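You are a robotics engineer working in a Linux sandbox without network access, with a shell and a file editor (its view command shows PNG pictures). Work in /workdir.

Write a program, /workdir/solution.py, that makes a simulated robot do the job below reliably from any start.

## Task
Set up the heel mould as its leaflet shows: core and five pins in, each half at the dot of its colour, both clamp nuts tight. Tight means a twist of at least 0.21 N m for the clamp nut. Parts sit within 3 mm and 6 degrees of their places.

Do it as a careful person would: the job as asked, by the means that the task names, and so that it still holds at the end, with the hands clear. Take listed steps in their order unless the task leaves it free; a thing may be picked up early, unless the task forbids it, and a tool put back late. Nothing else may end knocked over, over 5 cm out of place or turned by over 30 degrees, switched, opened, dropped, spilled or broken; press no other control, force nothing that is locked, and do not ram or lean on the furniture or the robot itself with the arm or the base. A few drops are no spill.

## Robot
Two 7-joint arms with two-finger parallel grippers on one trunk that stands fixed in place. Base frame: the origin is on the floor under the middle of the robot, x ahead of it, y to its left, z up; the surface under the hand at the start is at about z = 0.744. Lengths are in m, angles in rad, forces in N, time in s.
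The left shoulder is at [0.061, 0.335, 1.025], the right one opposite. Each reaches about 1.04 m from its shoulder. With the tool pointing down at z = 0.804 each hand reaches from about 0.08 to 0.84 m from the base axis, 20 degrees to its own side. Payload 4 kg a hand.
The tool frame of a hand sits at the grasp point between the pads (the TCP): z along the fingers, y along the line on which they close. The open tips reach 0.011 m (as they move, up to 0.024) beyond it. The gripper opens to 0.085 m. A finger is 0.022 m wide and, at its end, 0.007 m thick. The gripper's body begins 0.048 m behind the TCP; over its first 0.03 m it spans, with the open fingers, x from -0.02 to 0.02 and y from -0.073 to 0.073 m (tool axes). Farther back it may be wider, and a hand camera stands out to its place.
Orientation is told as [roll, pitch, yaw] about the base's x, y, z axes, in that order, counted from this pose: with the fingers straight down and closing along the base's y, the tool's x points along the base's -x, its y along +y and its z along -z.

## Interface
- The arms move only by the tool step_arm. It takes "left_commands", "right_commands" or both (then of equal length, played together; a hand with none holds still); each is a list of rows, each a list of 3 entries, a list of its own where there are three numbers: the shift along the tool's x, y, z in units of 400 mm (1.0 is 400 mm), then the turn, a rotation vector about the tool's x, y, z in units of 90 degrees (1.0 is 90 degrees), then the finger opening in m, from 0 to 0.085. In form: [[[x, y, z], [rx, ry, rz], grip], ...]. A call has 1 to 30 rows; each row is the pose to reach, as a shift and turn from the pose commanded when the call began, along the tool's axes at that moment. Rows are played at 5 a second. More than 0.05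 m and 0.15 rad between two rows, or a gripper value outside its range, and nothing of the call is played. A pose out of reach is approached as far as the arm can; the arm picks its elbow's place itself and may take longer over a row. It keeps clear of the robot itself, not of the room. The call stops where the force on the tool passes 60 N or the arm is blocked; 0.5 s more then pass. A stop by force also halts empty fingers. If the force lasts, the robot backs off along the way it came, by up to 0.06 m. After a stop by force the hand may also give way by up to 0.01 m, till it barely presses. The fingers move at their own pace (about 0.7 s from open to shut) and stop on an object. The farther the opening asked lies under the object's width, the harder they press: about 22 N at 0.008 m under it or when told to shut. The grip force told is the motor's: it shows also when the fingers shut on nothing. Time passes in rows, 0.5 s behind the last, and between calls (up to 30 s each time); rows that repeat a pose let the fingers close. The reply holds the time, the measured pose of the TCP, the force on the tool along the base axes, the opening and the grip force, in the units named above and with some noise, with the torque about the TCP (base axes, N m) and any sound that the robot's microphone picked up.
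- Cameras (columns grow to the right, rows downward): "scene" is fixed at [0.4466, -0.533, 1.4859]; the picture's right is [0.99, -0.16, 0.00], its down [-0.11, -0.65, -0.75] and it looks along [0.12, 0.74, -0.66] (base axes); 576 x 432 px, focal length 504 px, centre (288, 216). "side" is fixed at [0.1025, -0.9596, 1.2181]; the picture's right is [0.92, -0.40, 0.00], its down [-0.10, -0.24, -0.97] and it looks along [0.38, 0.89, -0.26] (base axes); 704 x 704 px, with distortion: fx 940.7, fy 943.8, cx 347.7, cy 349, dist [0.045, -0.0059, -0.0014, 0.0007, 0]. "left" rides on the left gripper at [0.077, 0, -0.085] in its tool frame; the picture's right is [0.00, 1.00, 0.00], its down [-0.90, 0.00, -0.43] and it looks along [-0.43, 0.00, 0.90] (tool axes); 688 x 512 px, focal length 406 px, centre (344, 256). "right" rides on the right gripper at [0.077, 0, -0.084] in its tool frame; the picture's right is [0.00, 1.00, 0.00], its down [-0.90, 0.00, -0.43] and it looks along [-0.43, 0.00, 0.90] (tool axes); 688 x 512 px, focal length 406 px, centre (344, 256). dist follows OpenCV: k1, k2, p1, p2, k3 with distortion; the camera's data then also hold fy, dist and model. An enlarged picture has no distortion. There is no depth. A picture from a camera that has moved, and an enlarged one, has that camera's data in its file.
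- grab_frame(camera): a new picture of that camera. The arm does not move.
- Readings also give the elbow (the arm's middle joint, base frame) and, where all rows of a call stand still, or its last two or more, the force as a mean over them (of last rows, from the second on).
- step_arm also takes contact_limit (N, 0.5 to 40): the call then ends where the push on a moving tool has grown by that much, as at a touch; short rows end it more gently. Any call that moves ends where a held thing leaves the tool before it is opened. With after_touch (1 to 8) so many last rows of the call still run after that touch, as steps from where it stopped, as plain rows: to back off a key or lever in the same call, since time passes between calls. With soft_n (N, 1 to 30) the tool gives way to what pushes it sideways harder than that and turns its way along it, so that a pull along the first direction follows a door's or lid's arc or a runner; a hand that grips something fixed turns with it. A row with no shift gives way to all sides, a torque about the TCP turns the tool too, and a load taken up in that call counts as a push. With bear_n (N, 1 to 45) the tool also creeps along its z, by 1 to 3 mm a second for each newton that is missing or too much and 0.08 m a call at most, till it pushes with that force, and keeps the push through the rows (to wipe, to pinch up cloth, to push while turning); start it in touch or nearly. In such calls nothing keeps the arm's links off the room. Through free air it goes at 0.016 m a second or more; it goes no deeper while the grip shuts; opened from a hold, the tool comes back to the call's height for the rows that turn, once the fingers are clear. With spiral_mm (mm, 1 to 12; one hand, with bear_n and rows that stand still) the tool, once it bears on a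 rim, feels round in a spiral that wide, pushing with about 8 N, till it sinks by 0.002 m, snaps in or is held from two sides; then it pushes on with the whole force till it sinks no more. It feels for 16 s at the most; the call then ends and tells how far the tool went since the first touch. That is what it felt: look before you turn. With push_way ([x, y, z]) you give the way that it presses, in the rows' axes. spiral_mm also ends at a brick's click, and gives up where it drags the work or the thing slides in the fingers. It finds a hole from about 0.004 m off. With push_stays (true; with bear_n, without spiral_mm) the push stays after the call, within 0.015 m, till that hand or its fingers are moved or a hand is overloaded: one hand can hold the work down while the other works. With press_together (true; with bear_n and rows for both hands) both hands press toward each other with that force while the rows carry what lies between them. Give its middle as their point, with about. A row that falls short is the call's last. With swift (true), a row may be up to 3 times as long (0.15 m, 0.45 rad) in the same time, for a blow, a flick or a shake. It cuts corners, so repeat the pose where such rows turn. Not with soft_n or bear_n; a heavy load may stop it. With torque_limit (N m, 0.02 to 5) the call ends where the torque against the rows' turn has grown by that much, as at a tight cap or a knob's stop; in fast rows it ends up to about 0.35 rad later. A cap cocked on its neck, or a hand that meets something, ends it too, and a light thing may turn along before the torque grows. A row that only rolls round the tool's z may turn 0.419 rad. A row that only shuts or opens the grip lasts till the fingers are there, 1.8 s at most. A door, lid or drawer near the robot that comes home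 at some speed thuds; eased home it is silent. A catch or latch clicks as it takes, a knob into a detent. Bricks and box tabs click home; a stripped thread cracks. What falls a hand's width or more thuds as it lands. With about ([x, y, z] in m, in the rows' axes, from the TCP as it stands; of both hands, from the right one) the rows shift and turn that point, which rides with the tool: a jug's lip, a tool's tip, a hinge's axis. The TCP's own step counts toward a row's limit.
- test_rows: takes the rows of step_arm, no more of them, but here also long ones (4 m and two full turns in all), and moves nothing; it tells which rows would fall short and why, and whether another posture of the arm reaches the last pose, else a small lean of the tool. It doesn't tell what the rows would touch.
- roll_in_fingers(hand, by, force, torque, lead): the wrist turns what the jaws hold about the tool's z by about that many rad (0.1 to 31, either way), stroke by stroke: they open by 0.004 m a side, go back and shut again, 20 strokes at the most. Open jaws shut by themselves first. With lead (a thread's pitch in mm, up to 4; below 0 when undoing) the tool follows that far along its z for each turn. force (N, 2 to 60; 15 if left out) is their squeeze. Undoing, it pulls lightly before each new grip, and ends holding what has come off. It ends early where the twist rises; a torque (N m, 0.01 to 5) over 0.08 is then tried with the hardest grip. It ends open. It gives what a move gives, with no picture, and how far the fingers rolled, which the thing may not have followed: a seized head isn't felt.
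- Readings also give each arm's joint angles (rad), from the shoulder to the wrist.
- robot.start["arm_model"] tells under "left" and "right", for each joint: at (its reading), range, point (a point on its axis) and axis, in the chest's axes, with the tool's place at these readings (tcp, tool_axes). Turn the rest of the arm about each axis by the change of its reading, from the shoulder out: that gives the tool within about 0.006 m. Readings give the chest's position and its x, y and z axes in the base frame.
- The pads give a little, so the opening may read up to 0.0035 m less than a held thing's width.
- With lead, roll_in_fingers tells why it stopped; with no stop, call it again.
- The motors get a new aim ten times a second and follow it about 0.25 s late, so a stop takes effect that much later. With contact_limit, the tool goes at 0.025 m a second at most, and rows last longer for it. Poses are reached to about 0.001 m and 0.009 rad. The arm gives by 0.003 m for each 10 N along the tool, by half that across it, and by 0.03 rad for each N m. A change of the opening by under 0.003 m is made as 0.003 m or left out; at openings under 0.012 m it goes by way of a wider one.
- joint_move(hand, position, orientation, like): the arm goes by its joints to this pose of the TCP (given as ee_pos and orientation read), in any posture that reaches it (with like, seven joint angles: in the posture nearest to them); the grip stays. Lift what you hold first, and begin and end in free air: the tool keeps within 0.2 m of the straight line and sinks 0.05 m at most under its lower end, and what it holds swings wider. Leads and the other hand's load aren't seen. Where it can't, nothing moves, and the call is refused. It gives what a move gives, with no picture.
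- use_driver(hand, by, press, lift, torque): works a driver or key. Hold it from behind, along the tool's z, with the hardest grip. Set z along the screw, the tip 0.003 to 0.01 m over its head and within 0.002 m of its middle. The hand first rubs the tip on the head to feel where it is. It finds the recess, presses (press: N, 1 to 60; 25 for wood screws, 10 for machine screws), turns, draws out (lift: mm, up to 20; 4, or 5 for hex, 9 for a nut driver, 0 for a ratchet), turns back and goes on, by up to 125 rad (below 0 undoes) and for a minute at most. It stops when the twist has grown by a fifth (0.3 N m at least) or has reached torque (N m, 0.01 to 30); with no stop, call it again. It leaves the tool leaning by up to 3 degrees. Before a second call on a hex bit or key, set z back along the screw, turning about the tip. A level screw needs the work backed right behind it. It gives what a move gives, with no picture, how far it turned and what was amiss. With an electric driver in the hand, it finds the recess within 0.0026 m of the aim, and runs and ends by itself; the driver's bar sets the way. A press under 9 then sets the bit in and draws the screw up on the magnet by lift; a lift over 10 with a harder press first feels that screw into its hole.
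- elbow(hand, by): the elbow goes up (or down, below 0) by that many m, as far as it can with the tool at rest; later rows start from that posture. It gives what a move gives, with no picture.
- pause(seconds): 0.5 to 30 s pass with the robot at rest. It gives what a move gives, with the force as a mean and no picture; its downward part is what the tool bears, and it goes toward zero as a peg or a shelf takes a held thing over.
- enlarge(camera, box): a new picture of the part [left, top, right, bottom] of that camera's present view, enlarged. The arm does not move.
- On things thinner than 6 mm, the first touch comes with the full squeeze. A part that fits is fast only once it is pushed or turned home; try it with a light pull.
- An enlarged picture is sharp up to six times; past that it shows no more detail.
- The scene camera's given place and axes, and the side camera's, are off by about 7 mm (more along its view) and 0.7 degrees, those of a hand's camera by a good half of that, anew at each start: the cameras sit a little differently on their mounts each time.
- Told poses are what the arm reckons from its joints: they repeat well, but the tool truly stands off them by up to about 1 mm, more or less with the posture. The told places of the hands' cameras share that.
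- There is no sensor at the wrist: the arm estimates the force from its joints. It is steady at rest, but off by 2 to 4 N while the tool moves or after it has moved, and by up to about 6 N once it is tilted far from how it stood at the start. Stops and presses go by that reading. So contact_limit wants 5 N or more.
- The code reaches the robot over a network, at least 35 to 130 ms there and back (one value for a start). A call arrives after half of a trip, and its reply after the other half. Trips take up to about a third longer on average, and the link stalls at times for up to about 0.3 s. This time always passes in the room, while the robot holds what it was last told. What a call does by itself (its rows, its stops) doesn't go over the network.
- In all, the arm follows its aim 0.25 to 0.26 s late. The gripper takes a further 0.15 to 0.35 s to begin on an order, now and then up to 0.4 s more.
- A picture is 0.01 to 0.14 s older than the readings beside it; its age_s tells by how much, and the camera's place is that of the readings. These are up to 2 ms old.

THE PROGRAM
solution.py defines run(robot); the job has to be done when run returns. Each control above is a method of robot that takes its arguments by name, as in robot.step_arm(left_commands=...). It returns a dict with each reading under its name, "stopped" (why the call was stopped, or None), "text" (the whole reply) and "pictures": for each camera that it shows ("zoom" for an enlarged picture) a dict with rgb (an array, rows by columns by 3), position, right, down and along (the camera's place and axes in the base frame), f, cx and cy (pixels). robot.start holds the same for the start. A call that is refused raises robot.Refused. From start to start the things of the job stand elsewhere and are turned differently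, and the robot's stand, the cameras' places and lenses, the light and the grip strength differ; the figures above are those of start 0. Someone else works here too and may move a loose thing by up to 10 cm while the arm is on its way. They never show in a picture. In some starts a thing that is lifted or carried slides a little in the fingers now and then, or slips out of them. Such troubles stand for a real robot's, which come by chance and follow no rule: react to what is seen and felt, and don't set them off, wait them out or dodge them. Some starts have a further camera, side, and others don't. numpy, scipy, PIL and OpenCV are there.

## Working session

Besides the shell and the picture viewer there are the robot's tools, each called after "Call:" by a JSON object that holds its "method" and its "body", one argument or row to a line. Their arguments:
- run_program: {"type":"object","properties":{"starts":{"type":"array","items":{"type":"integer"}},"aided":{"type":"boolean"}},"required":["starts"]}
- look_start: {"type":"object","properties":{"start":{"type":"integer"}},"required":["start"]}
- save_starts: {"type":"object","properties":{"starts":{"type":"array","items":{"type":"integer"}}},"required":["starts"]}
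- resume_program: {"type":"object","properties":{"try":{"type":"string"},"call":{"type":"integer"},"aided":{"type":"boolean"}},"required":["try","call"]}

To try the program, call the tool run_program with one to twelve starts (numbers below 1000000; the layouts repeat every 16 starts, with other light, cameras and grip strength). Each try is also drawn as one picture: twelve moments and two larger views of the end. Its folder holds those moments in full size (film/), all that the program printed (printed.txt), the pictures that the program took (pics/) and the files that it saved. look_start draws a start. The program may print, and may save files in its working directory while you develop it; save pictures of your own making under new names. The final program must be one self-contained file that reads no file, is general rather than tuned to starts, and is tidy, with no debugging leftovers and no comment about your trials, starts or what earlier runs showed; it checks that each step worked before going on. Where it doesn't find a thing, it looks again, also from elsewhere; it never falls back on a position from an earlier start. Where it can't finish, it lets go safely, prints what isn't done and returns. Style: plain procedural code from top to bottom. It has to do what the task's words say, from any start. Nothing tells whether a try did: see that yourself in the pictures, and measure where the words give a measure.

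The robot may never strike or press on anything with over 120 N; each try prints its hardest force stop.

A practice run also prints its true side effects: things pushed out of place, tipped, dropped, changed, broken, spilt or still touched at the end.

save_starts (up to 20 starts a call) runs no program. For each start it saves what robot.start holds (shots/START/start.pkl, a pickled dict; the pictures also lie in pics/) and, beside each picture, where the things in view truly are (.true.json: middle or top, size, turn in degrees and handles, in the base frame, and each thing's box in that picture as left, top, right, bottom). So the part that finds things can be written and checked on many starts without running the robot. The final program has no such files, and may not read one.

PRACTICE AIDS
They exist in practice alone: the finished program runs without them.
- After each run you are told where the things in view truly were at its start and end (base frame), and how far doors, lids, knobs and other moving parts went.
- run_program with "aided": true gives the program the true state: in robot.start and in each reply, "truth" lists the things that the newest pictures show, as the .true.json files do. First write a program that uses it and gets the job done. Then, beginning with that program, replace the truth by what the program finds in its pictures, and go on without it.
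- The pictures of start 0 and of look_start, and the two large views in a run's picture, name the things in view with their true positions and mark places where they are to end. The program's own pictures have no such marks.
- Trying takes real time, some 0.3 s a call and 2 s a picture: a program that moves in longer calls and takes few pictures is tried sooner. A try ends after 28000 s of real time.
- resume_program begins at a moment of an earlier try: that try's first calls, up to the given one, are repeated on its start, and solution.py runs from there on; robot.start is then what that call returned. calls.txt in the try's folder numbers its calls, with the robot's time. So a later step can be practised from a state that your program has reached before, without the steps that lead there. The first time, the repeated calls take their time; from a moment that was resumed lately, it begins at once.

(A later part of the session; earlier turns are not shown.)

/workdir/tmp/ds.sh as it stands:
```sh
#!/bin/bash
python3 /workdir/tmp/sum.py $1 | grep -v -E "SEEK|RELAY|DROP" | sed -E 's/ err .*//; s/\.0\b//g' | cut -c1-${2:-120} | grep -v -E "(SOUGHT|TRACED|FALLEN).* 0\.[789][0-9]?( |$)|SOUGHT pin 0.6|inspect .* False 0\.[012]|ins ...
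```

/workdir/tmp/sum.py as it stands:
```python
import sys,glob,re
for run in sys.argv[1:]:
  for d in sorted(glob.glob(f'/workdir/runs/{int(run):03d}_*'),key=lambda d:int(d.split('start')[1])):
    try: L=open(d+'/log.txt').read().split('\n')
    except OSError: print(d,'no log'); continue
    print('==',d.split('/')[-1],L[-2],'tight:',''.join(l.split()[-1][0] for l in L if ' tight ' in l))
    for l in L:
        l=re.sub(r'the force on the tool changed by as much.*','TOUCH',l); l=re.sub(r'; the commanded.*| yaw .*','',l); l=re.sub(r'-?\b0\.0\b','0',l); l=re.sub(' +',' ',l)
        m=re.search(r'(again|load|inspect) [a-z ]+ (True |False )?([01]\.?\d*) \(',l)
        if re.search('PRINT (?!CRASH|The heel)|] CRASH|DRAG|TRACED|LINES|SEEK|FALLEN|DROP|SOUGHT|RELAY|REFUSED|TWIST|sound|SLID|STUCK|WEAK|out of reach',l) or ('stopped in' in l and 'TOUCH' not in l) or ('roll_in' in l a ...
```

Call:
{"method": "run_program", "body": {
  "starts": [0,16,17,19,20,21],
  "aided": true
}}

```text
start 0: the program ran to its end; ended at 1232 s after 539 calls; force stops 0; side effects: none; picture: runs/031_start0/film.png
truly, at the start (base frame, m): pocket core middle [0.493, 0.177, 0.758], turned 151.0 degrees; core pin middle [0.775, 0.202, 0.764], turned -87.0 degrees; core pin middle [0.776, 0.171, 0.764], turned -87.0 degrees; core pin middle [0.778, 0.139, 0.764], turned -87.0 degrees; core pin middle [0.78, 0.107, 0.764], turned -87.0 degrees; core pin middle [0.781, 0.075, 0.764], turned -87.0 degrees; chase frame middle [0.683, -0.115, 0.751], turned -4.0 degrees; red dot mould half middle [0.517, 0.416, 0.757], turned -39.0 degrees; blue dot mould half middle [0.615, 0.282, 0.757], turned -158.0 degrees; top plate middle [0.744, 0.474, 0.751], turned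 57.0 degrees; sprue bush middle [0.725, 0.198, 0.755], turned 99.0 degrees; clamp nut middle [0.462, 0.098, 0.753], turned 144.0 degrees; clamp nut middle [0.474, 0.019, 0.753], turned 29.0 degrees; red block heel middle [0.612, -0.324, 0.767], turned -73.0 degrees
truly, at the end (base frame, m): pocket core middle [0.638, 0.104, 0.768], turned -85.0 degrees; core pin middle [0.622, 0.087, 0.77], turned -100.0 degrees; core pin middle [0.655, 0.09, 0.77], turned -55.0 degrees; core pin middle [0.639, 0.078, 0.77], turned 35.0 degrees; core pin middle [0.618, 0.119, 0.77], turned 35.0 degrees; core pin middle [0.654, 0.122, 0.77], turned 36.0 degrees; chase frame middle [0.638, 0.1, 0.773], turned -85.0 degrees; red dot mould half middle [0.617, 0.098, 0.779], turned -85.0 degrees; blue dot mould half middle [0.658, 0.102, 0.779], turned -85.0 degrees; top plate middle [0.638, 0.1, 0.799], turned 95.0 degrees; sprue bush middle [0.638, 0.1, 0.806], turned -9.0 degrees; clamp nut middle [0.643, 0.035, 0.815], turned 113.0 degrees; clamp nut middle [0.632, 0.165, 0.815], turned 120.0 degrees; red block heel middle [0.612, -0.324, 0.767], turned -73.0 degrees; red block heel middle [0.697, -0.316, 0.767], turned -105.0 degrees; gold trim plate middle [0.756, -0.241, 0.748], turned -70.0 degrees

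start 16: the program ran to its end; ended at 1403 s after 680 calls; force stops 0; side effects: none; picture: runs/031_start16/film.png
truly, at the start (base frame, m): pocket core middle [0.493, 0.177, 0.761], turned 151.0 degrees; core pin middle [0.775, 0.202, 0.768], turned -87.0 degrees; core pin middle [0.776, 0.171, 0.768], turned -87.0 degrees; core pin middle [0.778, 0.139, 0.768], turned -87.0 degrees; core pin middle [0.78, 0.107, 0.768], turned -87.0 degrees; core pin middle [0.781, 0.075, 0.768], turned -87.0 degrees; chase frame middle [0.683, -0.115, 0.754], turned -4.0 degrees; red dot mould half middle [0.517, 0.416, 0.761], turned -39.0 degrees; blue dot mould half middle [0.615, 0.282, 0.761], turned -158.0 degrees; top plate middle [0.744, 0.474, 0.755], turned 57.0 degrees; sprue bush middle [0.725, 0.198, 0.758], turned 99.0 degrees; clamp nut middle [0.462, 0.098, 0.757], turned 144.0 degrees; clamp nut middle [0.474, 0.019, 0.757], turned 29.0 degrees
truly, at the end (base frame, m): pocket core middle [0.638, 0.103, 0.771], turned -85.0 degrees; core pin middle [0.622, 0.088, 0.773], turned -100.0 degrees; core pin middle [0.655, 0.09, 0.773], turned -55.0 degrees; core pin middle [0.64, 0.078, 0.773], turned -85.0 degrees; core pin middle [0.619, 0.119, 0.773], turned 36.0 degrees; core pin middle [0.654, 0.122, 0.773], turned 34.0 degrees; chase frame middle [0.637, 0.1, 0.776], turned 95.0 degrees; red dot mould half middle [0.617, 0.099, 0.783], turned -86.0 degrees; blue dot mould half middle [0.658, 0.102, 0.783], turned -85.0 degrees; top plate middle [0.638, 0.1, 0.803], turned 95.0 degrees; sprue bush middle [0.638, 0.1, 0.809], turned 65.0 degrees; clamp nut middle [0.632, 0.165, 0.819], turned -128.0 degrees; clamp nut middle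 [0.643, 0.035, 0.819], turned 8.0 degrees; red block heel middle [0.612, -0.324, 0.77], turned -73.0 degrees; red block heel middle [0.697, -0.316, 0.77], turned -105.0 degrees; gold trim plate middle [0.756, -0.241, 0.752], turned -70.0 degrees

start 17: the program ran to its end; ended at 1331 s after 578 calls; force stops 0; side effects: none; picture: runs/031_start17/film.png
truly, at the start (base frame, m): pocket core middle [0.554, 0.128, 0.753], turned -16.0 degrees; core pin middle [0.728, -0.024, 0.76], turned -91.0 degrees; core pin middle [0.727, -0.056, 0.76], turned -91.0 degrees; core pin middle [0.727, -0.088, 0.76], turned -91.0 degrees; core pin middle [0.726, -0.12, 0.76], turned -91.0 degrees; core pin middle [0.726, -0.152, 0.76], turned -91.0 degrees; chase frame middle [0.574, -0.284, 0.747], turned -6.0 degrees; red dot mould half middle [0.627, 0.129, 0.753], turned -85.0 degrees; blue dot mould half middle [0.744, 0.035, 0.753], turned 162.0 degrees; top plate middle [0.367, 0.052, 0.747], turned -76.0 degrees; sprue bush middle [0.546, -0.399, 0.753], turned 176.0 degrees; clamp nut middle [0.47, -0.154, 0.749], turned -82.0 degrees; clamp nut middle [0.414, -0.247, 0.749], turned 84.0 degrees; bush stand middle [0.739, -0.23, 0.75], turned -96.0 degrees; red block heel middle [0.492, -0.516, 0.763], turned -84.0 degrees; gold trim plate middle [0.649, -0.462, 0.744], turned -81.0 degrees
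truly, at the end (base frame, m): pocket core middle [0.597, -0.102, 0.763], turned -96.0 degrees; core pin middle [0.594, -0.127, 0.765], turned 145.0 degrees; core pin middle [0.611, -0.118, 0.765], turned -149.0 degrees; core pin middle [0.579, -0.115, 0.765], turned 20.0 degrees; core pin middle [0.581, -0.083, 0.765], turned -79.0 degrees; core pin middle [0.616, -0.086, 0.765], turned -80.0 degrees; chase frame middle [0.596, -0.105, 0.769], turned -96.0 degrees; red dot mould half middle [0.576, -0.103, 0.775], turned -96.0 degrees; blue dot mould half middle [0.616, -0.107, 0.775], turned -96.0 degrees; top plate middle [0.596, -0.104, 0.795], turned -96.0 degrees; sprue bush middle [0.596, -0.104, 0.802], turned -156.0 degrees; clamp nut middle [0.59, -0.169, 0.811], turned -100.0 degrees; clamp nut middle [0.603, -0.04, 0.811], turned 172.0 degrees; red block heel middle [0.492, -0.516, 0.763], turned -84.0 degrees; red block heel middle [0.577, -0.525, 0.763], turned -116.0 degrees; gold trim plate middle [0.649, -0.462, 0.744], turned -81.0 degrees

start 19: the program ran to its end; ended at 1348 s after 693 calls; force stops 0; side effects: none; picture: runs/031_start19/film.png
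truly, at the start (base frame, m): pocket core middle [0.557, 0.257, 0.745], turned -103.0 degrees; core pin middle [0.758, 0.262, 0.751], turned -83.0 degrees; core pin middle [0.762, 0.23, 0.751], turned -83.0 degrees; core pin middle [0.77, 0.166, 0.751], turned -83.0 degrees; core pin middle [0.774, 0.135, 0.751], turned -83.0 degrees; chase frame middle [0.767, -0.188, 0.738], turned 2.0 degrees; red dot mould half middle [0.661, 0.237, 0.744], turned -113.0 degrees; blue dot mould half middle [0.759, 0.385, 0.744], turned 179.0 degrees; top plate middle [0.574, 0.47, 0.738], turned -51.0 degrees; sprue bush middle [0.54, 0.022, 0.744], turned -138.0 degrees; clamp nut middle [0.461, -0.055, 0.74], turned -54.0 degrees; clamp nut middle [0.45, -0.114, 0.74], turned -169.0 degrees; red block heel middle [0.613, -0.362, 0.754], turned -76.0 degrees; core pin rack middle [0.766, 0.198, 0.739], turned -83.0 degrees
truly, at the end (base frame, m): pocket core middle [0.662, 0.063, 0.755], turned -88.0 degrees; core pin middle [0.644, 0.08, 0.757], turned -89.0 degrees; core pin middle [0.679, 0.048, 0.757], turned -59.0 degrees; core pin middle [0.646, 0.048, 0.757], turned -101.0 degrees; chase frame middle [0.662, 0.059, 0.76], turned -89.0 degrees; red dot mould half middle [0.642, 0.058, 0.766], turned -89.0 degrees; blue dot mould half middle [0.683, 0.059, 0.766], turned -88.0 degrees; top plate middle [0.663, 0.059, 0.786], turned -88.0 degrees; sprue bush middle [0.662, 0.059, 0.793], turned -47.0 degrees; clamp nut middle [0.66, 0.124, 0.802], turned 27.0 degrees; clamp nut middle [0.664, -0.006, 0.802], turned 154.0 degrees; red block heel middle [0.613, -0.362, 0.754], turned -76.0 degrees; red block heel middle [0.698, -0.36, 0.754], turned -108.0 degrees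; gold trim plate middle [0.762, -0.288, 0.735], turned -73.0 degrees; core pin rack middle [0.766, 0.197, 0.739], turned -83.0 degrees; gold trim plate middle [0.784, -0.363, 0.735], turned -98.0 degrees

start 20: the program ran to its end; ended at 1090 s after 490 calls; force stops 0; side effects: none; picture: runs/031_start20/film.png
truly, at the start (base frame, m): pocket core middle [0.4, 0.11, 0.763], turned -23.0 degrees; core pin middle [0.692, 0.061, 0.77], turned -83.0 degrees; core pin middle [0.696, 0.029, 0.77], turned -83.0 degrees; core pin middle [0.7, -0.003, 0.77], turned -83.0 degrees; core pin middle [0.703, -0.034, 0.77], turned -83.0 degrees; core pin middle [0.707, -0.066, 0.77], turned -83.0 degrees; chase frame middle [0.588, -0.235, 0.756], turned 1.0 degrees; red dot mould half middle [0.494, 0.223, 0.763], turned -66.0 degrees; blue dot mould half middle [0.717, 0.18, 0.763], turned -116.0 degrees; top plate middle [0.568, 0.345, 0.757], turned -3.0 degrees; sprue bush middle [0.422, -0.015, 0.763], turned -46.0 degrees; clamp nut middle [0.37, -0.08, 0.759], turned -90.0 degrees; clamp nut middle [0.381, -0.211, 0.759], turned -91.0 degrees; core pin rack middle [0.7, -0.003, 0.758], turned -83.0 degrees; red block heel middle [0.495, -0.432, 0.772], turned -79.0 degrees; bush stand middle [0.715, -0.125, 0.76], turned -91.0 degrees
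truly, at the end (base frame, m): pocket core middle [0.561, -0.009, 0.773], turned -90.0 degrees; core pin middle [0.545, -0.025, 0.775], turned 150.0 degrees; core pin middle [0.577, -0.025, 0.775], turned 179.0 degrees; core pin middle [0.561, -0.036, 0.775], turned 164.0 degrees; core pin middle [0.544, 0.007, 0.775], turned -76.0 degrees; core pin middle [0.579, 0.007, 0.775], turned -76.0 degrees; chase frame middle [0.561, -0.014, 0.778], turned -91.0 degrees; red dot mould half middle [0.541, -0.014, 0.785], turned -91.0 degrees; blue dot mould half middle [0.581, -0.015, 0.785], turned -91.0 degrees; top plate middle [0.561, -0.013, 0.805], turned 89.0 degrees; sprue bush middle [0.562, -0.013, 0.811], turned 134.0 degrees; clamp nut middle [0.562, 0.052, 0.821], turned 62.0 degrees; clamp nut middle [0.56, -0.078, 0.821], turned 12.0 degrees; red block heel middle [0.495, -0.432, 0.772], turned -79.0 degrees; red block heel middle [0.58, -0.433, 0.772], turned -111.0 degrees; gold trim plate middle [0.646, -0.364, 0.754], turned -76.0 degrees

start 21: the program ran to its end; ended at 1324 s after 623 calls; force stops 0; side effects: none; picture: runs/031_start21/film.png
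truly, at the start (base frame, m): pocket core middle [0.502, 0.13, 0.76], turned -108.0 degrees; core pin middle [0.818, 0.11, 0.767], turned -93.0 degrees; core pin middle [0.816, 0.078, 0.767], turned -93.0 degrees; core pin middle [0.815, 0.046, 0.767], turned -93.0 degrees; core pin middle [0.813, 0.014, 0.767], turned -93.0 degrees; core pin middle [0.811, -0.018, 0.767], turned -93.0 degrees; chase frame middle [0.694, -0.226, 0.754], turned 7.0 degrees; red dot mould half middle [0.74, 0.169, 0.76], turned -104.0 degrees; blue dot mould half middle [0.848, 0.197, 0.76], turned 73.0 degrees; top plate middle [0.673, 0.314, 0.754], turned -178.0 degrees; sprue bush middle [0.825, -0.209, 0.76], turned -98.0 degrees; clamp nut middle [0.563, -0.057, 0.756], turned 61.0 degrees; clamp nut middle [0.497, -0.136, 0.756], turned 84.0 degrees; red block heel middle [0.598, -0.428, 0.77], turned -82.0 degrees; red block heel middle [0.683, -0.434, 0.77], turned -114.0 degrees; gold trim plate middle [0.754, -0.369, 0.751], turned -79.0 degrees
truly, at the end (base frame, m): pocket core middle [0.691, -0.01, 0.77], turned -94.0 degrees; core pin middle [0.673, -0.023, 0.772], turned -95.0 degrees; core pin middle [0.706, -0.026, 0.772], turned -49.0 degrees; core pin middle [0.689, -0.035, 0.772], turned -95.0 degrees; core pin middle [0.674, 0.008, 0.772], turned -80.0 degrees; core pin middle [0.71, 0.006, 0.772], turned -96.0 degrees; chase frame middle [0.69, -0.014, 0.776], turned -94.0 degrees; red dot mould half middle [0.67, -0.012, 0.782], turned -94.0 degrees; blue dot mould half middle [0.71, -0.015, 0.782], turned -94.0 degrees; top plate middle [0.691, -0.014, 0.802], turned -94.0 degrees; sprue bush middle [0.691, -0.014, 0.808], turned -84.0 degrees; clamp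 nut middle [0.695, 0.051, 0.818], turned 119.0 degrees; clamp nut middle [0.685, -0.078, 0.818], turned 99.0 degrees; red block heel middle [0.598, -0.428, 0.77], turned -82.0 degrees; red block heel middle [0.683, -0.434, 0.77], turned -114.0 degrees; gold trim plate middle [0.754, -0.369, 0.751], turned -79.0 degrees
```

```bash
cd /workdir && tmp/ds.sh 31 150 2>/dev/null | grep -v -E "inspect pin True|joint 6" | head -90
```

```text
== 031_start0 [539 1232s] cpu 56 tight: FFTT
   [296 432s] again red half 0.15 ()
   [296 432s] PRINT Setback: the red half isn't where it was.
   [329 486s] < step_arm stopped in row 4 (left hand): the held thing left the tool
   [329 486s] PRINT Setback: the blue half slipped out of the fingers.
   [348 522s] load blue half 0.73 (0.8 -0.8 2.3 | 0.1 2.2 1.5) SLID
== 031_start16 [680 1403s] cpu 124 tight: TFTT
   [123 196s] load core 0.84 (-2.2 -0.2 1.2 | 0.1 -1.7 -0.1) SLID
   [230 336s] STUCK (-0.4 0 2.5 | 0 0.2 -0.1) [0, 1, 7.2]
   [285 408s] < step_arm stopped in row 5 (right hand): the held thing left the tool
   [285 408s] PRINT Setback: the chase frame slipped out of the fingers.
   [381 566s] < step_arm heard: thud / stopped in row 6 (left hand): the held thing left the tool
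   [381 566s] PRINT Setback: the sprue bush slipped out of the fingers.
   [457 668s] FALLEN sprue bush 0.56 [745. 170. 772.] [753. 172. 756.]
   [480 730s] < step_arm stopped in row 4 (left hand): the held thing left the tool
   [480 730s] PRINT Setback: the sprue bush slipped out of the fingers.
   [486 736s] DRAG sprue bush left (718.9 102.3 798.7 | 0 0 -156.8) (741.1 134.1 798.7 | 0 0 143.2) to (757.3 138.4 751.8 | 0 61 -141.8)
   [499 776s] DRAG sprue bush left (732.8 134.4 798.8 | 0 0 -169.5) (739.6 144.3 798.8 | 0 0 150.5) to (754.9 146.8 751.9 | 0 61 -164.5)
   [512 806s] DRAG sprue bush left (738.4 139.5 800.4 | 0 12 -128.8) (737.8 140.4 800.4 | 0 12 -168.8) to (754.8 142 751.8 | 0 61 -168.8)
== 031_start17 [578 1331s] cpu 56 tight: FFTFTT
   [115 178s] again core 0.65 (-0.2 -0.2 0 | 0 0 0)
   [124 189s] load core 0.68 (-2.1 0.4 1.7 | -0.5 0 -0.6) SLID
   [126 197s] STUCK (0.4 -0.1 9.3 | -0.1 -0.1 0.1) [0.6, -0.3, 1]
   [131 198s] load core 0.75 (0.4 0 -1.1 | 0.3 4.1 0.7) SLID
   [197 293s] < step_arm stopped in row 4 (right hand): the held thing left the tool
   [197 293s] PRINT Setback: the pin slipped out of the fingers.
   [344 486s] load red half 0.94 (0.3 0.1 0.5 | 0.1 4 -1.1) SLID
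   [392 583s] load blue half 0.93 (-0.2 0.1 0.8 | 0.6 -3.8 1) SLID
   [411 614s] load top plate 0.97 (0.8 -0.3 3 | -0.1 0.1 -0.2) SLID
   [534 1161s] < roll_in_fingers fingers rolled: 1.431 / strokes: 3 / stopped: it turns too hard, or the strokes slip, at about 0.34 N m | it turns to
== 031_start19 [693 1348s] cpu 66 tight: FTTT
   [127 175s] PRINT Setback: the core wasn't caught by the fingers.
   [168 231s] < step_arm stopped in row 4 (left hand): the held thing left the tool
   [168 231s] PRINT Setback: the pin slipped out of the fingers.
   [338 434s] < step_arm stopped in row 5 (right hand): the held thing left the tool
   [338 434s] PRINT Setback: the chase frame slipped out of the fingers.
   [411 544s] load chase frame 0.97 (0.5 0.2 3.3 | -2.8 -0.3 -0.2) SLID
   [428 574s] < step_arm stopped in row 4 (left hand): the held thing left the tool
   [428 574s] PRINT Setback: the red half slipped out of the fingers.
   [501 694s] < step_arm stopped in row 5 (left hand): the held thing left the tool
   [501 694s] PRINT Setback: the sprue bush slipped out of the fingers.
== 031_start20 [490 1090s] cpu 41 tight: TT
   [121 192s] again core 0.64 (0.6 0.1 0 | 0 0 -0.2)
   [305 451s] load red half 0.9 (0.9 -0.5 2.8 | -0.3 2.7 -1.1) SLID
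== 031_start21 [623 1324s] cpu 65 tight: TFTFTT
   [157 235s] DRAG pin right (708.7 3.7 814.3 | 0 -12 85.6) (709.6 15.7 814.3 | 0 -12 85.6) to (710.4 17.1 758.8 | 1.2 -0.2 -94.4)
   [238 341s] STUCK (-0.4 0.5 3.3 | 0 0.1 0.1) [-2.5, 2.3, 2.9]
   [301 428s] STUCK (0.4 -0.5 3.1 | -0.5 -0.1 0) [-1.6, -0.9, 2.9]
   [304 431s] load chase frame 0.98 (0.6 -0.1 2.7 | -0.5 0.1 0) SLID
   [325 464s] load red half 0.63 (0.2 -0.8 1.7 | 0 1.1 -0.1)
   [345 506s] STUCK (0.1 -0.3 2.2 | 0.3 0 -0.2) [-1, -0.7, 2.1]
   [396 614s] < step_arm heard: thud / stopped in row 10 (left hand): the held thing left the tool
   [396 614s] PRINT Setback: the top plate slipped out of the fingers.
   [415 642s] load top plate 0.64 (-0.4 -0.3 0.3 | 0.4 0.1 0.2)
```

```bash
cd /workdir && grep -n -E "^\[(1[3-9][0-9]) " runs/031_start21/log.txt | cut -c1-220 | head -40; echo; grep -n -E "^\[(1[1-4][0-9]) " runs/031_start19/log.txt | cut -c1-220 | head -30
```

```text
33:[133 202s]  inspect core True 0.74 (-0.5 -0.1 0.6 | -0.2 0.1 0.3) err [-0.2  0.2  0.8] tilt 0 yaw -94.0
34:[133 202s] PLAN pin right final 0.004 (809.0 -19.3 799.4 | 0.0 20.0 -153.1) (707.1 3.8 812.0 | -0.0 20.0 -154.4)
35:[137 210s]  again pin 0.92 (-0.2 -0.6 0.0 | -0.0 0.0 -0.0) err [0.4 0.7 0.2] tilt 0 yaw -93.0
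36:[140 217s]  picked 0.0038 0.0038 38.5
37:[145 219s]  load pin 0.77 (-0.4 0.6 -0.0 | 0.1 -0.4 0.3)  err [ 0.6 -0.9  0.1] tilt 1 yaw -94.0
38:[146 222s]  steered (0.5 0.0 -0.7 | 0.2 -0.3 0.2)
39:[147 224s]  lowered (-0.3 -0.2 0.2 | 0.2 -0.2 0.2) [1.5, 0.4, 0.1]
40:[153 235s]  pressed
41:[157 235s]  inspect pin False 0.86 (-0.1 -0.2 1.5 | 1.2 -0.2 -0.0) err [0.1 0.2 1.8] tilt 5 yaw -94.0
42:[157 235s]  DRAG pin right (708.7 3.7 814.3 | -0.0 -12.0 85.6) (709.6 15.7 814.3 | -0.0 -12.0 85.6) to (710.4 17.1 758.8 | 1.2 -0.2 -94.4)
43:[163 250s]  SEEK pin [710.  17.  12.]
44:[170 256s]  inspect pin True 0.79 (-0.0 0.1 -0.5 | -0.7 -2.7 0.0) err [ 0.  -0.3 -0.2] tilt 5 yaw -96.0
45:[170 256s]  SOUGHT pin 0.79 (709.8 5.0 756.8 | -0.7 -2.7 -94.4) err [ 0.  -0.3 -0.2] tilt 5 yaw -96.0
46:[170 256s] PLAN pin left final 0.004 (810.5 14.8 799.4 | -0.0 20.0 161.9) (671.8 7.9 812.0 | -0.0 20.0 175.6)
47:[175 265s]  again pin 0.92 (0.1 0.2 0.0 | 0.0 0.0 0.0) err [ 0.1 -0.2  0.2] tilt 0 yaw -93.0
48:[178 272s]  picked 0.0038 0.0038 38.8
49:[184 276s]  load pin 0.93 (-0.2 -0.2 0.1 | -0.2 0.1 -0.3)  err [ 0.7 -0.9  0.4] tilt 1 yaw -80.0
50:[188 280s]  steered (0.6 -0.8 0.4 | -0.2 -0.3 0.0)
51:[189 281s]  lowered (0.5 -0.5 -0.3 | -0.1 -0.3 0.0) [-0.3, 2.1, -1.5]
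52:[195 293s]  pressed
53:[199 293s]  inspect pin True 0.88 (-0.0 -0.1 0.1 | -0.8 0.4 -0.0) err [ 0.7 -0.4  0.4] tilt 0 yaw -80.0
54:[199 293s] PLAN pin left final 0.004 (812.3 46.8 799.4 | -0.0 20.0 161.9) (686.2 -34.9 812.0 | -0.0 20.0 160.6)

9:[111 151s]  visit 6
10:[119 162s]  visit 7
11:[119 162s] base plate 0.0 (661.3 59.3 753.0 | -0.0 -0.0 -88.3) 
12:[119 162s] pin rack 0.99 (764.6 199.2 731.0 | -0.0 -0.0 97.5) 
13:[119 162s] chase frame 0.98 (766.1 -187.6 730.6 | -0.0 0.0 1.7) err [-0.9  0.4 -0.9] tilt 0 yaw 2.0
14:[119 162s] red half 0.82 (677.7 229.8 730.8 | -0.0 -0.0 -112.6) err [-1.7  0.4 -0.2] tilt 0 yaw -113.0
15:[119 162s] blue half 0.95 (757.3 405.2 730.6 | -0.0 -0.0 178.8) err [-2.1  0.3 -0.4] tilt 0 yaw 179.0
16:[119 162s] top plate 0.93 (572.0 470.0 731.2 | -0.0 -0.0 129.6) err [-2.  -0.   0.2] tilt 0 yaw -51.0
17:[119 162s] bush stand 0.85 (819.0 -45.8 731.0 | 0.0 -0.0 1.6) err [-1.   1.2  0. ] tilt 0 yaw -88.0
18:[119 162s] clamp nut 0.98 (448.7 -114.1 730.9 | 0.0 0.0 37.3) err [-1.3 -0.1 -0.1] tilt 0 yaw -169.0
19:[119 162s] sprue bush 0.85 (538.6 22.5 730.8 | 0.0 0.0 -0.0) err [-1.4  0.5 -0.4] tilt 0 yaw -138.0
20:[119 162s] core 0.81 (555.2 252.8 730.9 | -0.0 0.0 -102.9) err [-1.  -0.7 -1.1] tilt 0 yaw -103.0
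21:[119 162s] pin 0.0 (773.0 135.8 736.0 | -0.0 -0.0 97.5) err [-1.   0.8  0. ] tilt 0 yaw -83.0
22:[119 162s] clamp nut 0.99 (459.0 -55.3 730.9 | -0.0 0.0 -2.5) err [-2.  -0.3 -0.1] tilt 0 yaw -54.0
23:[119 162s] pin 0.0 (768.8 167.5 736.0 | -0.0 -0.0 97.5) err [-1.2  1.5  0. ] tilt 0 yaw -83.0
24:[119 162s] pin 0.0 (764.6 199.2 736.0 | -0.0 -0.0 97.5) err [-1.4  1.2  0. ] tilt 0 yaw -83.0
25:[119 162s] pin 0.0 (760.5 231.0 736.0 | -0.0 -0.0 97.5) err [-1.5  1.   0. ] tilt 0 yaw -83.0
26:[119 162s] pin 0.0 (756.3 262.7 736.0 | -0.0 -0.0 97.5) err [-1.7  0.7  0. ] tilt 0 yaw -83.0
27:[119 162s] PLAN core left final 0.0254 (555.9 255.7 768.5 | -0.0 0.0 -102.9) (661.2 62.3 778.6 | -0.0 -0.0 -88.3)
28:[123 167s]  again core 0.91 (-0.4 0.3 0.1 | -0.0 0.0 0.1) err [-0.6 -0.4 -1. ] tilt 0 yaw -103.0
29:[127 175s] PRINT Setback: the core wasn't caught by the fingers.
30:[127 175s]  SEEK core [556. 253.   0.]
31:[133 185s]  again red half 0.88 (-0.7 0.2 -0.0 | -0.0 -0.0 0.1) err [-1.2  1.  -0.2] tilt 0 yaw -113.0
32:[138 190s]  visit 6
33:[139 190s]  SOUGHT core 0.75 (487.3 245.5 730.8 | -0.0 0.0 -95.1) err [-1.4 -1.  -1.2] tilt 0 yaw -96.0
34:[139 190s] PLAN core left final 0.0254 (487.6 249.2 769.4 | -0.0 -6.0 -95.1) (661.2 63.0 779.6 | -0.0 -6.0 -88.3)
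35:[145 201s]  again core 0.91 (-0.3 0.5 0.1 | -0.0 0.0 -0.5) err [-0.8 -0.7 -1.2] tilt 0 yaw -96.0
36:[148 208s]  picked 0.0256 0.0256 44.7
```

```bash
cd /workdir && cat tmp/off.py tmp/sh.py tmp/ds.sh src/z_debug.py src/lab.py
```

```text
import glob,pickle,sys,os,time
import warnings; warnings.filterwarnings("ignore")
exec(''.join(open(f).read() for f in sorted(glob.glob('/workdir/src/[a-g]_*.py'))))
np.set_printoptions(precision=3,suppress=True,linewidth=200)
def P(p): return 'None' if p is None else '('+' '.join(f'{v:.1f}' for v in p[:3,3]*1e3)+' | '+' '.join(f'{v:.1f}' for v in Rotation.from_matrix(p[:3,:3]).as_euler('xyz',degrees=True))+')'
class Run:
    def __init__(s,run,start):
        s.d=f'/workdir/runs/{run:03d}_start{start}'; s.C=pickle.load(open(s.d+'/calls.pkl','rb'))
        j=s.job=pickle.load(open(s.d+'/job.pkl','rb'))
        T=[]
        for n,p,sc in j.things:
            t=thing_of(n); t.pose=p; t.score=sc; T.append(t)
        j.things=T; j.base=T[0]
        s.frames=[i for i,c in enumerate(s.C) if c[0]=='grab_frame']; s.zooms=[i for i,c in enumerate(s.C) if c[0]=='enlarge']
    def rgb(s,n): return cv2.imread(s.files()[sorted(s.frames+s.zooms).index(n)])[...,::-1]
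    def view(s,n):
        name,kw,r=s.C[n]; h=kw['camera']; pic=dict(list(r['pictures'].values())[0]); pic['rgb']=s.rgb(n)
        w=[c[2][h+'_grip_width'] for c in s.C[:n] if isinstance(c[2],dict) and h+'_grip_width' in c[2]][-1]
        return view_of(pic,s.job.arms[HANDS.index(h)],w)
    def files(s): return sorted([f for f in glob.glob(s.d+'/pics/*.png') if '/000_' not in f],key=lambda f:int(os.path.basename(f).split('_')[0]))
    def at(s,n):
        """job as it was at picture call n, with a robot that replays the pictures from n on"""
        T,A,s.truth=pickle.load(open(s.d+'/states.pkl','rb'))[n]; j=s.job
        j.things=[Record(**{**vars(thing_of(t['name'])),**t}) for t in T]; j.base=j.things[0]; j.rack=s.thing('pin rack')
        j.arms=[Record(**{**a,'load':a['load'] and j.things[a['load']]}) for a in A]
        seq=iter([k for k in sorted(s.frames+s.zooms) if k>=n])
        def nxt(**kw):
            k=next(seq); return {'pictures':{c:{**list(s.C[k][2]['pictures'].values())[0],'rgb':s.rgb(k)} for c in('zoom','left','right')}}
        j.robot=Record(grab_frame=nxt,enlarge=nxt); return j
    def thing(s,n): return [t for t in s.job.things if t.name==n][0]
COL=dict(bench=(0,60,0),brass=(0,220,255),grey=(160,160,160),wood=(40,90,150),red=(0,0,255),blue=(255,80,0))
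def maskim(v):
    im=np.zeros(v.image.shape,np.uint8)
    for c,k in COL.items(): im[mask_of(v,c)]=k
    return im
def draw(v,bods=(),col=(255,0,255),im=None):
    im=v.image[...,::-1].astype(np.uint8).copy() if im is None else im
    for sh,p in bods:
        for x,y in visible_edges(v,sh,p,[b for b in bods if b[1] is not p])[1]: cv2.circle(im,(int(x*8),int(y*8)),8,col,-1,cv2.LINE_AA,3)
    return im
def mont(ims,cols,s=1,name='/workdir/tmp/a.png'):
    ims=[cv2.resize(i,(int(688*s),int(512*s)),interpolation=cv2.INTER_AREA) for i in ims]
    while len(ims)%cols: ims.append(ims[0]*0)
    cv2.imwrite(name,np.vstack([np.hstack(ims[i:i+cols]) for i in range(0,len(ims),cols)]))
def crop(v,pt,rad,im=None,txt=''):
    im=draw(v,[]) if im is None else im; c=project(v,np.array(pt)); k=256/(rad/pixel_size(v,np.array(pt)))
    o=cv2.warpAffine(im,np.array([[k,0,344-k*c[0]],[0,k,256-k*c[1]]]),(688,512),flags=cv2.INTER_CUBIC); cv2.putText(o,str(txt),(5,35),0,1.2,(0,255,255),2); return o
exec(open('/workdir/tmp/off.py').read())
r=Run(int(sys.argv[1]),int(sys.argv[2])); ims=[]; s=0.6; cols=2; dr=False
for a in sys.argv[3:]:
    if a[0]=='s': s=float(a[1:]); continue
    if a[0]=='c': cols=int(a[1:]); continue
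    if a=='d': dr=True; continue
    ns=[int(a)] if '-' not in a else [n for n in sorted(r.frames+r.zooms) if int(a.split('-')[0])<=n<=int(a.split('-')[1])]
    for n in ns:
        j=r.at(n); v=r.view(n); im=draw(v,bodies(j) if dr else []); cv2.putText(im,str(n),(5,25),0,0.9,(0,255,255),2); ims.append(im)
mont(ims,cols,s)
#!/bin/bash
python3 /workdir/tmp/sum.py $1 | grep -v -E "SEEK|RELAY|DROP" | sed -E 's/ err .*//; s/\.0\b//g' | cut -c1-${2:-120} | grep -v -E "(SOUGHT|TRACED|FALLEN).* 0\.[789][0-9]?( |$)|SOUGHT pin 0.6|inspect .* False 0\.[012]|inspect pin False 0.[789]|hardest press of base, trunk or arm so far: [0-9]+ N( / stops so far: [0-9]+)? \| None|LINES \[\([3-9]"


# ======== practice-only wrapper
import pickle, time, traceback, sys, warnings; warnings.filterwarnings("ignore","Gimbal")
DBG=Record(log=[],calls=[],truth={},t=0,job=None,n=0,offline=False,views={})
TN={'core':'pocket core','pin':'core pin','red half':'red dot mould half','blue half':'blue dot mould half'}
def log(*a):
    s=f"[{DBG.n} {DBG.t:.0f}s] "+' '.join(str(x) for x in a); DBG.log.append(s)
    if DBG.offline: print(s)
def P(p):
    if p is None: return 'None'
    return '('+' '.join(f'{v:.1f}' for v in p[:3,3]*1e3)+' | '+' '.join(f'{v:.1f}' for v in Rotation.from_matrix(p[:3,:3]).as_euler('xyz',degrees=True))+')'
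def ERR(t,pose=None):
    pose=t.pose if pose is None else pose
    T=DBG.truth.get(TN.get(t.name,t.name))
    if not T or pose is None: return ''
    m=apply(pose,t.shape.middle); b=min(T,key=lambda x:length(m-x['centre']))
    return f"err {np.round((m-b['centre'])*1e3,1)} tilt {b['tilt']} yaw {b['yaw']}"
def MAP(job,name='map.png'):
    im=np.zeros((900,1400,3),np.uint8)
    def put(pts,col=None):
        for x,y,z in pts[np.argsort(pts[:,2])]:
            cv2.circle(im,(int(700-y*1000),int(1100-x*1000)),2,col or (int(min(255,60+(z-job.floor)*700)),)*2+(255,),-1)
    put(job.room,(0,70,0)); put(obstacles(job)); cv2.imwrite(name,im)
class Spy:
    def __init__(s,robot): s.r=robot; s.start=robot.start; s.Refused=robot.Refused; s.note('start',{},robot.start)
    def note(s,name,kw,r):
        DBG.t=r.get('t',DBG.t); DBG.last=r
        tr=r.get('truth')
        if tr and r.get('pictures'):
            tr=tr['things'] if isinstance(tr,dict) else tr
            for n in {t['name'] for t in tr}:
                new=[t for t in tr if t['name']==n]
                DBG.truth[n]=new+[t for t in DBG.truth.get(n,[]) if n in('core pin','clamp nut') and all(length(np.subtract(t['centre'],u['centre']))>0.015 for u in new)]
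        if not DBG.offline: DBG.calls.append((name,kw,{**r,'pictures':{c:{k:v for k,v in p.items() if k!='rgb'} for c,p in (r.get('pictures') or {}).items()}}))
        extra=[l for l in r['text'].split('\n') if not l.startswith(('t:','left_','right_','chest','left joints','right joints'))]
        if extra and name not in('start','grab_frame','enlarge'): log('  <',name,' / '.join(extra)[:400],'|',r['stopped'] and r['stopped'][:60])
    def __getattr__(s,name):
        def f(**kw):
            DBG.n+=1
            try: r=getattr(s.r,name)(**kw)
            except s.Refused as e:
                log('REFUSED',name,e); DBG.calls.append((name,kw,str(e))); raise
            s.note(name,kw,r); return r
        return f
def wrap(name,after=None,before=None):
    g=globals()
    if name not in g: return
    f=g[name]
    def w(*a,**k):
        if before: before(*a,**k)
        r=f(*a,**k)
        if after: after(r,*a,**k)
        return r
    g[name]=w
def _v(r,job,*a,**k):
    r.n=DBG.n; DBG.job=job
    DBG.views[DBG.n]=([{k:v for k,v in vars(t).items() if k!='shape'} for t in job.things],[{**vars(a),'load':a.load and [t is a.load for t in job.things].index(True)} for a in job.arms],dict(DBG.truth))
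wrap('look',_v)
exec(HOOKS)
_run=run
def run(robot):
    t0=time.process_time()
    try: _run(Spy(robot))
    except Exception: log('CRASH',' < '.join(f.name+':'+str(f.lineno) for f in traceback.extract_tb(sys.exc_info()[2])[::-1]),repr(sys.exc_info()[1])); print('CRASH',repr(sys.exc_info()[1]))
    log('cpu',round(time.process_time()-t0))
    if not DBG.offline:
        open('log.txt','w').write('\n'.join(DBG.log)+'\n'); pickle.dump(DBG.calls,open('calls.pkl','wb')); pickle.dump(DBG.views,open('states.pkl','wb'))
def run(robot):
    job=job_of(robot); steps=leaflet(job.base,*named(job,'top plate')); get_bearings(job)
    rng=np.random.default_rng(int(robot.start['pictures']['left']['rgb'].sum()))
    persist(job,fit_part,steps[0])
    pins=named(job,'pin'); laid=[]
    for k,pin in enumerate(pins):
      try:
        if k in(0,4):
            pts=obstacles(job,pin); grips=[(a,h) for a in job.arms for h in holds_at(0,0,16,4,(45,),(0,),aside=7)]
            pin.shape.reversible=False
            tk=stances(job,pin,pin.pose,grips,HOVER,pts); best=[]
            for rest in [raised(r,0.008) for r in rests(job,pin,pts) if abs(r[2,2])<.1]:
                best+=[(-c-t[0]-rng.uniform(0,1),g,t[1],e) for (c,e),t,g in zip(stances(job,pin,rest,grips,HOVER,pts),tk,grips)]
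            c,g,s,e=ranked(best)[0]; log('LAB',c)
            if c==-np.inf: continue
            pick(job,pin,Record(arm=g[0],hold=g[1],start=s)); set_down(job,g[0],e); arm=g[0]; pin.pose=raised(pin.last_pose,-0.007)
            m=middle_of(pin); home=np.arctan2(*(arm.shoulder-m)[1::-1])
            for b,sl in ((-90,0),(90,0),(0,0)):
                approach(job,arm,within_reach(arm,gazing(arm,m,0.25,home+b*DEG,sl*DEG))); look(job,arm,m,0.03); log('LAID',P(pin.pose),np.round(pin.pose[:3,2],3).tolist())
        else:
            move=plan(job,pin,steps[1]); pick(job,pin,move); arm=move.arm
            p=job.base.pose[:3,3]+(rng.uniform(0.0,0.14),rng.uniform(-.06,.06),rng.uniform(0.03,0.05))
            pose=pose_of(turn=(*rng.uniform(-.3,.3,2),0))@held_pose(arm); pose=shifted(pose,p-pose[:3,3]); approach(job,arm,raised(pose,0.02)@arm.hold); let_go(job,arm); forget(pin)
      except Trouble as t: log('PRINT',t)
    for s in job.stations: visit(job,s); log('STATION')
    withdraw(job)
```

```bash
cd /workdir && grep -h "inspect pin True" runs/0[12]*_start*/log.txt runs/03*/log.txt | sed -E 's/.* tilt ([0-9]+) .*/\1/' | sort -n | uniq -c; grep -h "inspect pin False 0.[6789]" runs/02[0-9]_start*/log.txt runs/03*/log.txt | sed -E 's/^\[[^]]*\]//' | awk '{print}' | cut -c1-120 | head -70
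```

```text
    703 0
     85 1
      4 2
      1 4
     18 5
      6 6
     10 7
      1 175
  inspect pin False 0.87 (0.2 0.0 3.5 | -1.1 9.2 -0.1) err [-0.5 -2.   2.8] tilt 5 yaw -94.0
  inspect pin False 0.88 (-0.2 -0.3 3.8 | -0.9 -8.1 0.1) err [-0.9  2.4  4.2] tilt 5 yaw -49.0
  inspect pin False 0.65 (-0.6 -0.0 3.5 | -1.3 11.3 -0.1) err [-0.7 -2.1  3.7] tilt 5 yaw -49.0
  inspect pin False 0.87 (-0.0 -0.1 4.1 | 0.6 7.9 0.0) err [-1.3 -2.4  4.5] tilt 5 yaw -33.0
  inspect pin False 0.84 (-1.1 0.7 0.1 | 0.8 6.5 0.0) err [0.7 0.3 0.2] tilt 7 yaw -99.0
  inspect pin False 0.81 (-1.2 1.0 -0.3 | 1.4 6.2 0.1) err [ 0.5  0.2 -0.1] tilt 7 yaw -99.0
  inspect pin False 0.81 (-0.8 0.9 -0.3 | 1.4 6.0 0.1) err [ 0.6  0.3 -0.1] tilt 7 yaw -98.0
  inspect pin False 0.82 (-0.8 1.0 -0.4 | 1.9 6.2 0.1) err [-0.2 -0.1 -0.2] tilt 7 yaw -98.0
  inspect pin False 0.82 (-1.2 0.8 -0.5 | 1.8 6.4 0.1) err [ 0.3  0.5 -0.2] tilt 7 yaw -97.0
  inspect pin False 0.79 (-0.9 0.9 -0.4 | 1.9 6.2 0.1) err [ 0.3  0.6 -0.1] tilt 7 yaw -97.0
  inspect pin False 0.81 (-0.7 1.0 0.1 | 5.3 -0.7 -0.0) err [-0.1 -0.4 -0.3] tilt 5 yaw 33.0
  inspect pin False 0.77 (-0.6 0.7 -0.9 | 5.3 0.9 0.0) err [ 0.5 -0.8 -1.3] tilt 6 yaw -83.0
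  inspect pin False 0.76 (-0.2 0.9 -0.6 | 6.9 0.3 0.0) err [ 0.4 -0.5 -1. ] tilt 7 yaw -159.0
  inspect pin False 0.67 (-0.9 1.9 -0.3 | 11.7 2.6 0.3) err [-0.1 -0.3 -1. ] tilt 7 yaw -159.0
  inspect pin False 0.77 (-0.0 0.6 -0.1 | 6.8 -0.6 -0.0) err [ 0.4 -0.3 -0.5] tilt 7 yaw -158.0
  inspect pin False 0.78 (-0.1 0.5 0.1 | 6.1 -0.2 -0.0) err [ 0.5 -0.8 -0.3] tilt 7 yaw -158.0
  inspect pin False 0.7 (-1.1 -0.9 -0.1 | -3.7 3.9 -0.1) err [ 1.  -1.3  0.5] tilt 0 yaw -104.0
  inspect pin False 0.67 (0.9 1.2 2.2 | 0.4 0.0 -0.0) err [0.4 0.  3.1] tilt 0 yaw -104.0
  inspect pin False 0.87 (0.3 -0.9 -0.1 | -6.8 -0.5 0.0) err [-0.5 -0.1  0.2] tilt 7 yaw 10.0
  inspect pin False 0.87 (-0.2 -0.9 -0.3 | -6.8 -0.1 0.0) err [-0.6 -0.2  0. ] tilt 7 yaw 10.0
  inspect pin False 0.82 (-1.0 2.0 4.6 | 2.9 0.8 0.0) err [-0.6 -1.6 -0. ] tilt 5 yaw 158.0
  inspect pin False 0.87 (1.3 0.5 0.1 | -5.9 -1.5 0.1) err [-0.4 -0.3  0.5] tilt 7 yaw 121.0
  inspect pin False 0.83 (1.3 0.0 0.1 | -7.3 -1.7 0.1) err [-1.  -0.2  0.5] tilt 7 yaw 121.0
  inspect pin False 0.87 (0.8 0.2 -0.1 | -7.2 -0.7 0.0) err [-1.2 -0.1  0.3] tilt 7 yaw 121.0
  inspect pin False 0.83 (1.1 0.3 0.7 | -6.9 -0.7 0.1) err [-1.4 -0.1  1.2] tilt 7 yaw 121.0
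  inspect pin False 0.86 (1.0 1.7 0.1 | 5.5 -2.5 -0.1) err [-0.5 -0.9  0.7] tilt 6 yaw 91.0
  inspect pin False 0.88 (1.0 0.2 -0.3 | -6.0 1.3 -0.1) err [ 0.  -0.6  0.6] tilt 6 yaw 98.0
  inspect pin False 0.6 (1.1 -2.6 2.2 | 2.6 -8.0 -0.2) err [-1.5  0.7  3. ] tilt 0 yaw -70.0
  inspect pin False 0.68 (-1.5 -1.0 1.4 | -1.3 9.4 -0.1) err [0.2 0.1 1.8] tilt 5 yaw -47.0
  inspect pin False 0.76 (0.8 -0.1 -0.8 | 4.8 -2.8 -0.1) err [ 0.5 -0.5 -0.7] tilt 0 yaw -98.0
  inspect pin False 0.84 (-0.6 0.4 1.6 | -0.3 -5.2 0.0) err [ 0.1 -1.3  1.9] tilt 0 yaw -108.0
  inspect pin False 0.86 (-0.1 -0.2 1.5 | 1.2 -0.2 -0.0) err [0.1 0.2 1.8] tilt 5 yaw -94.0
```

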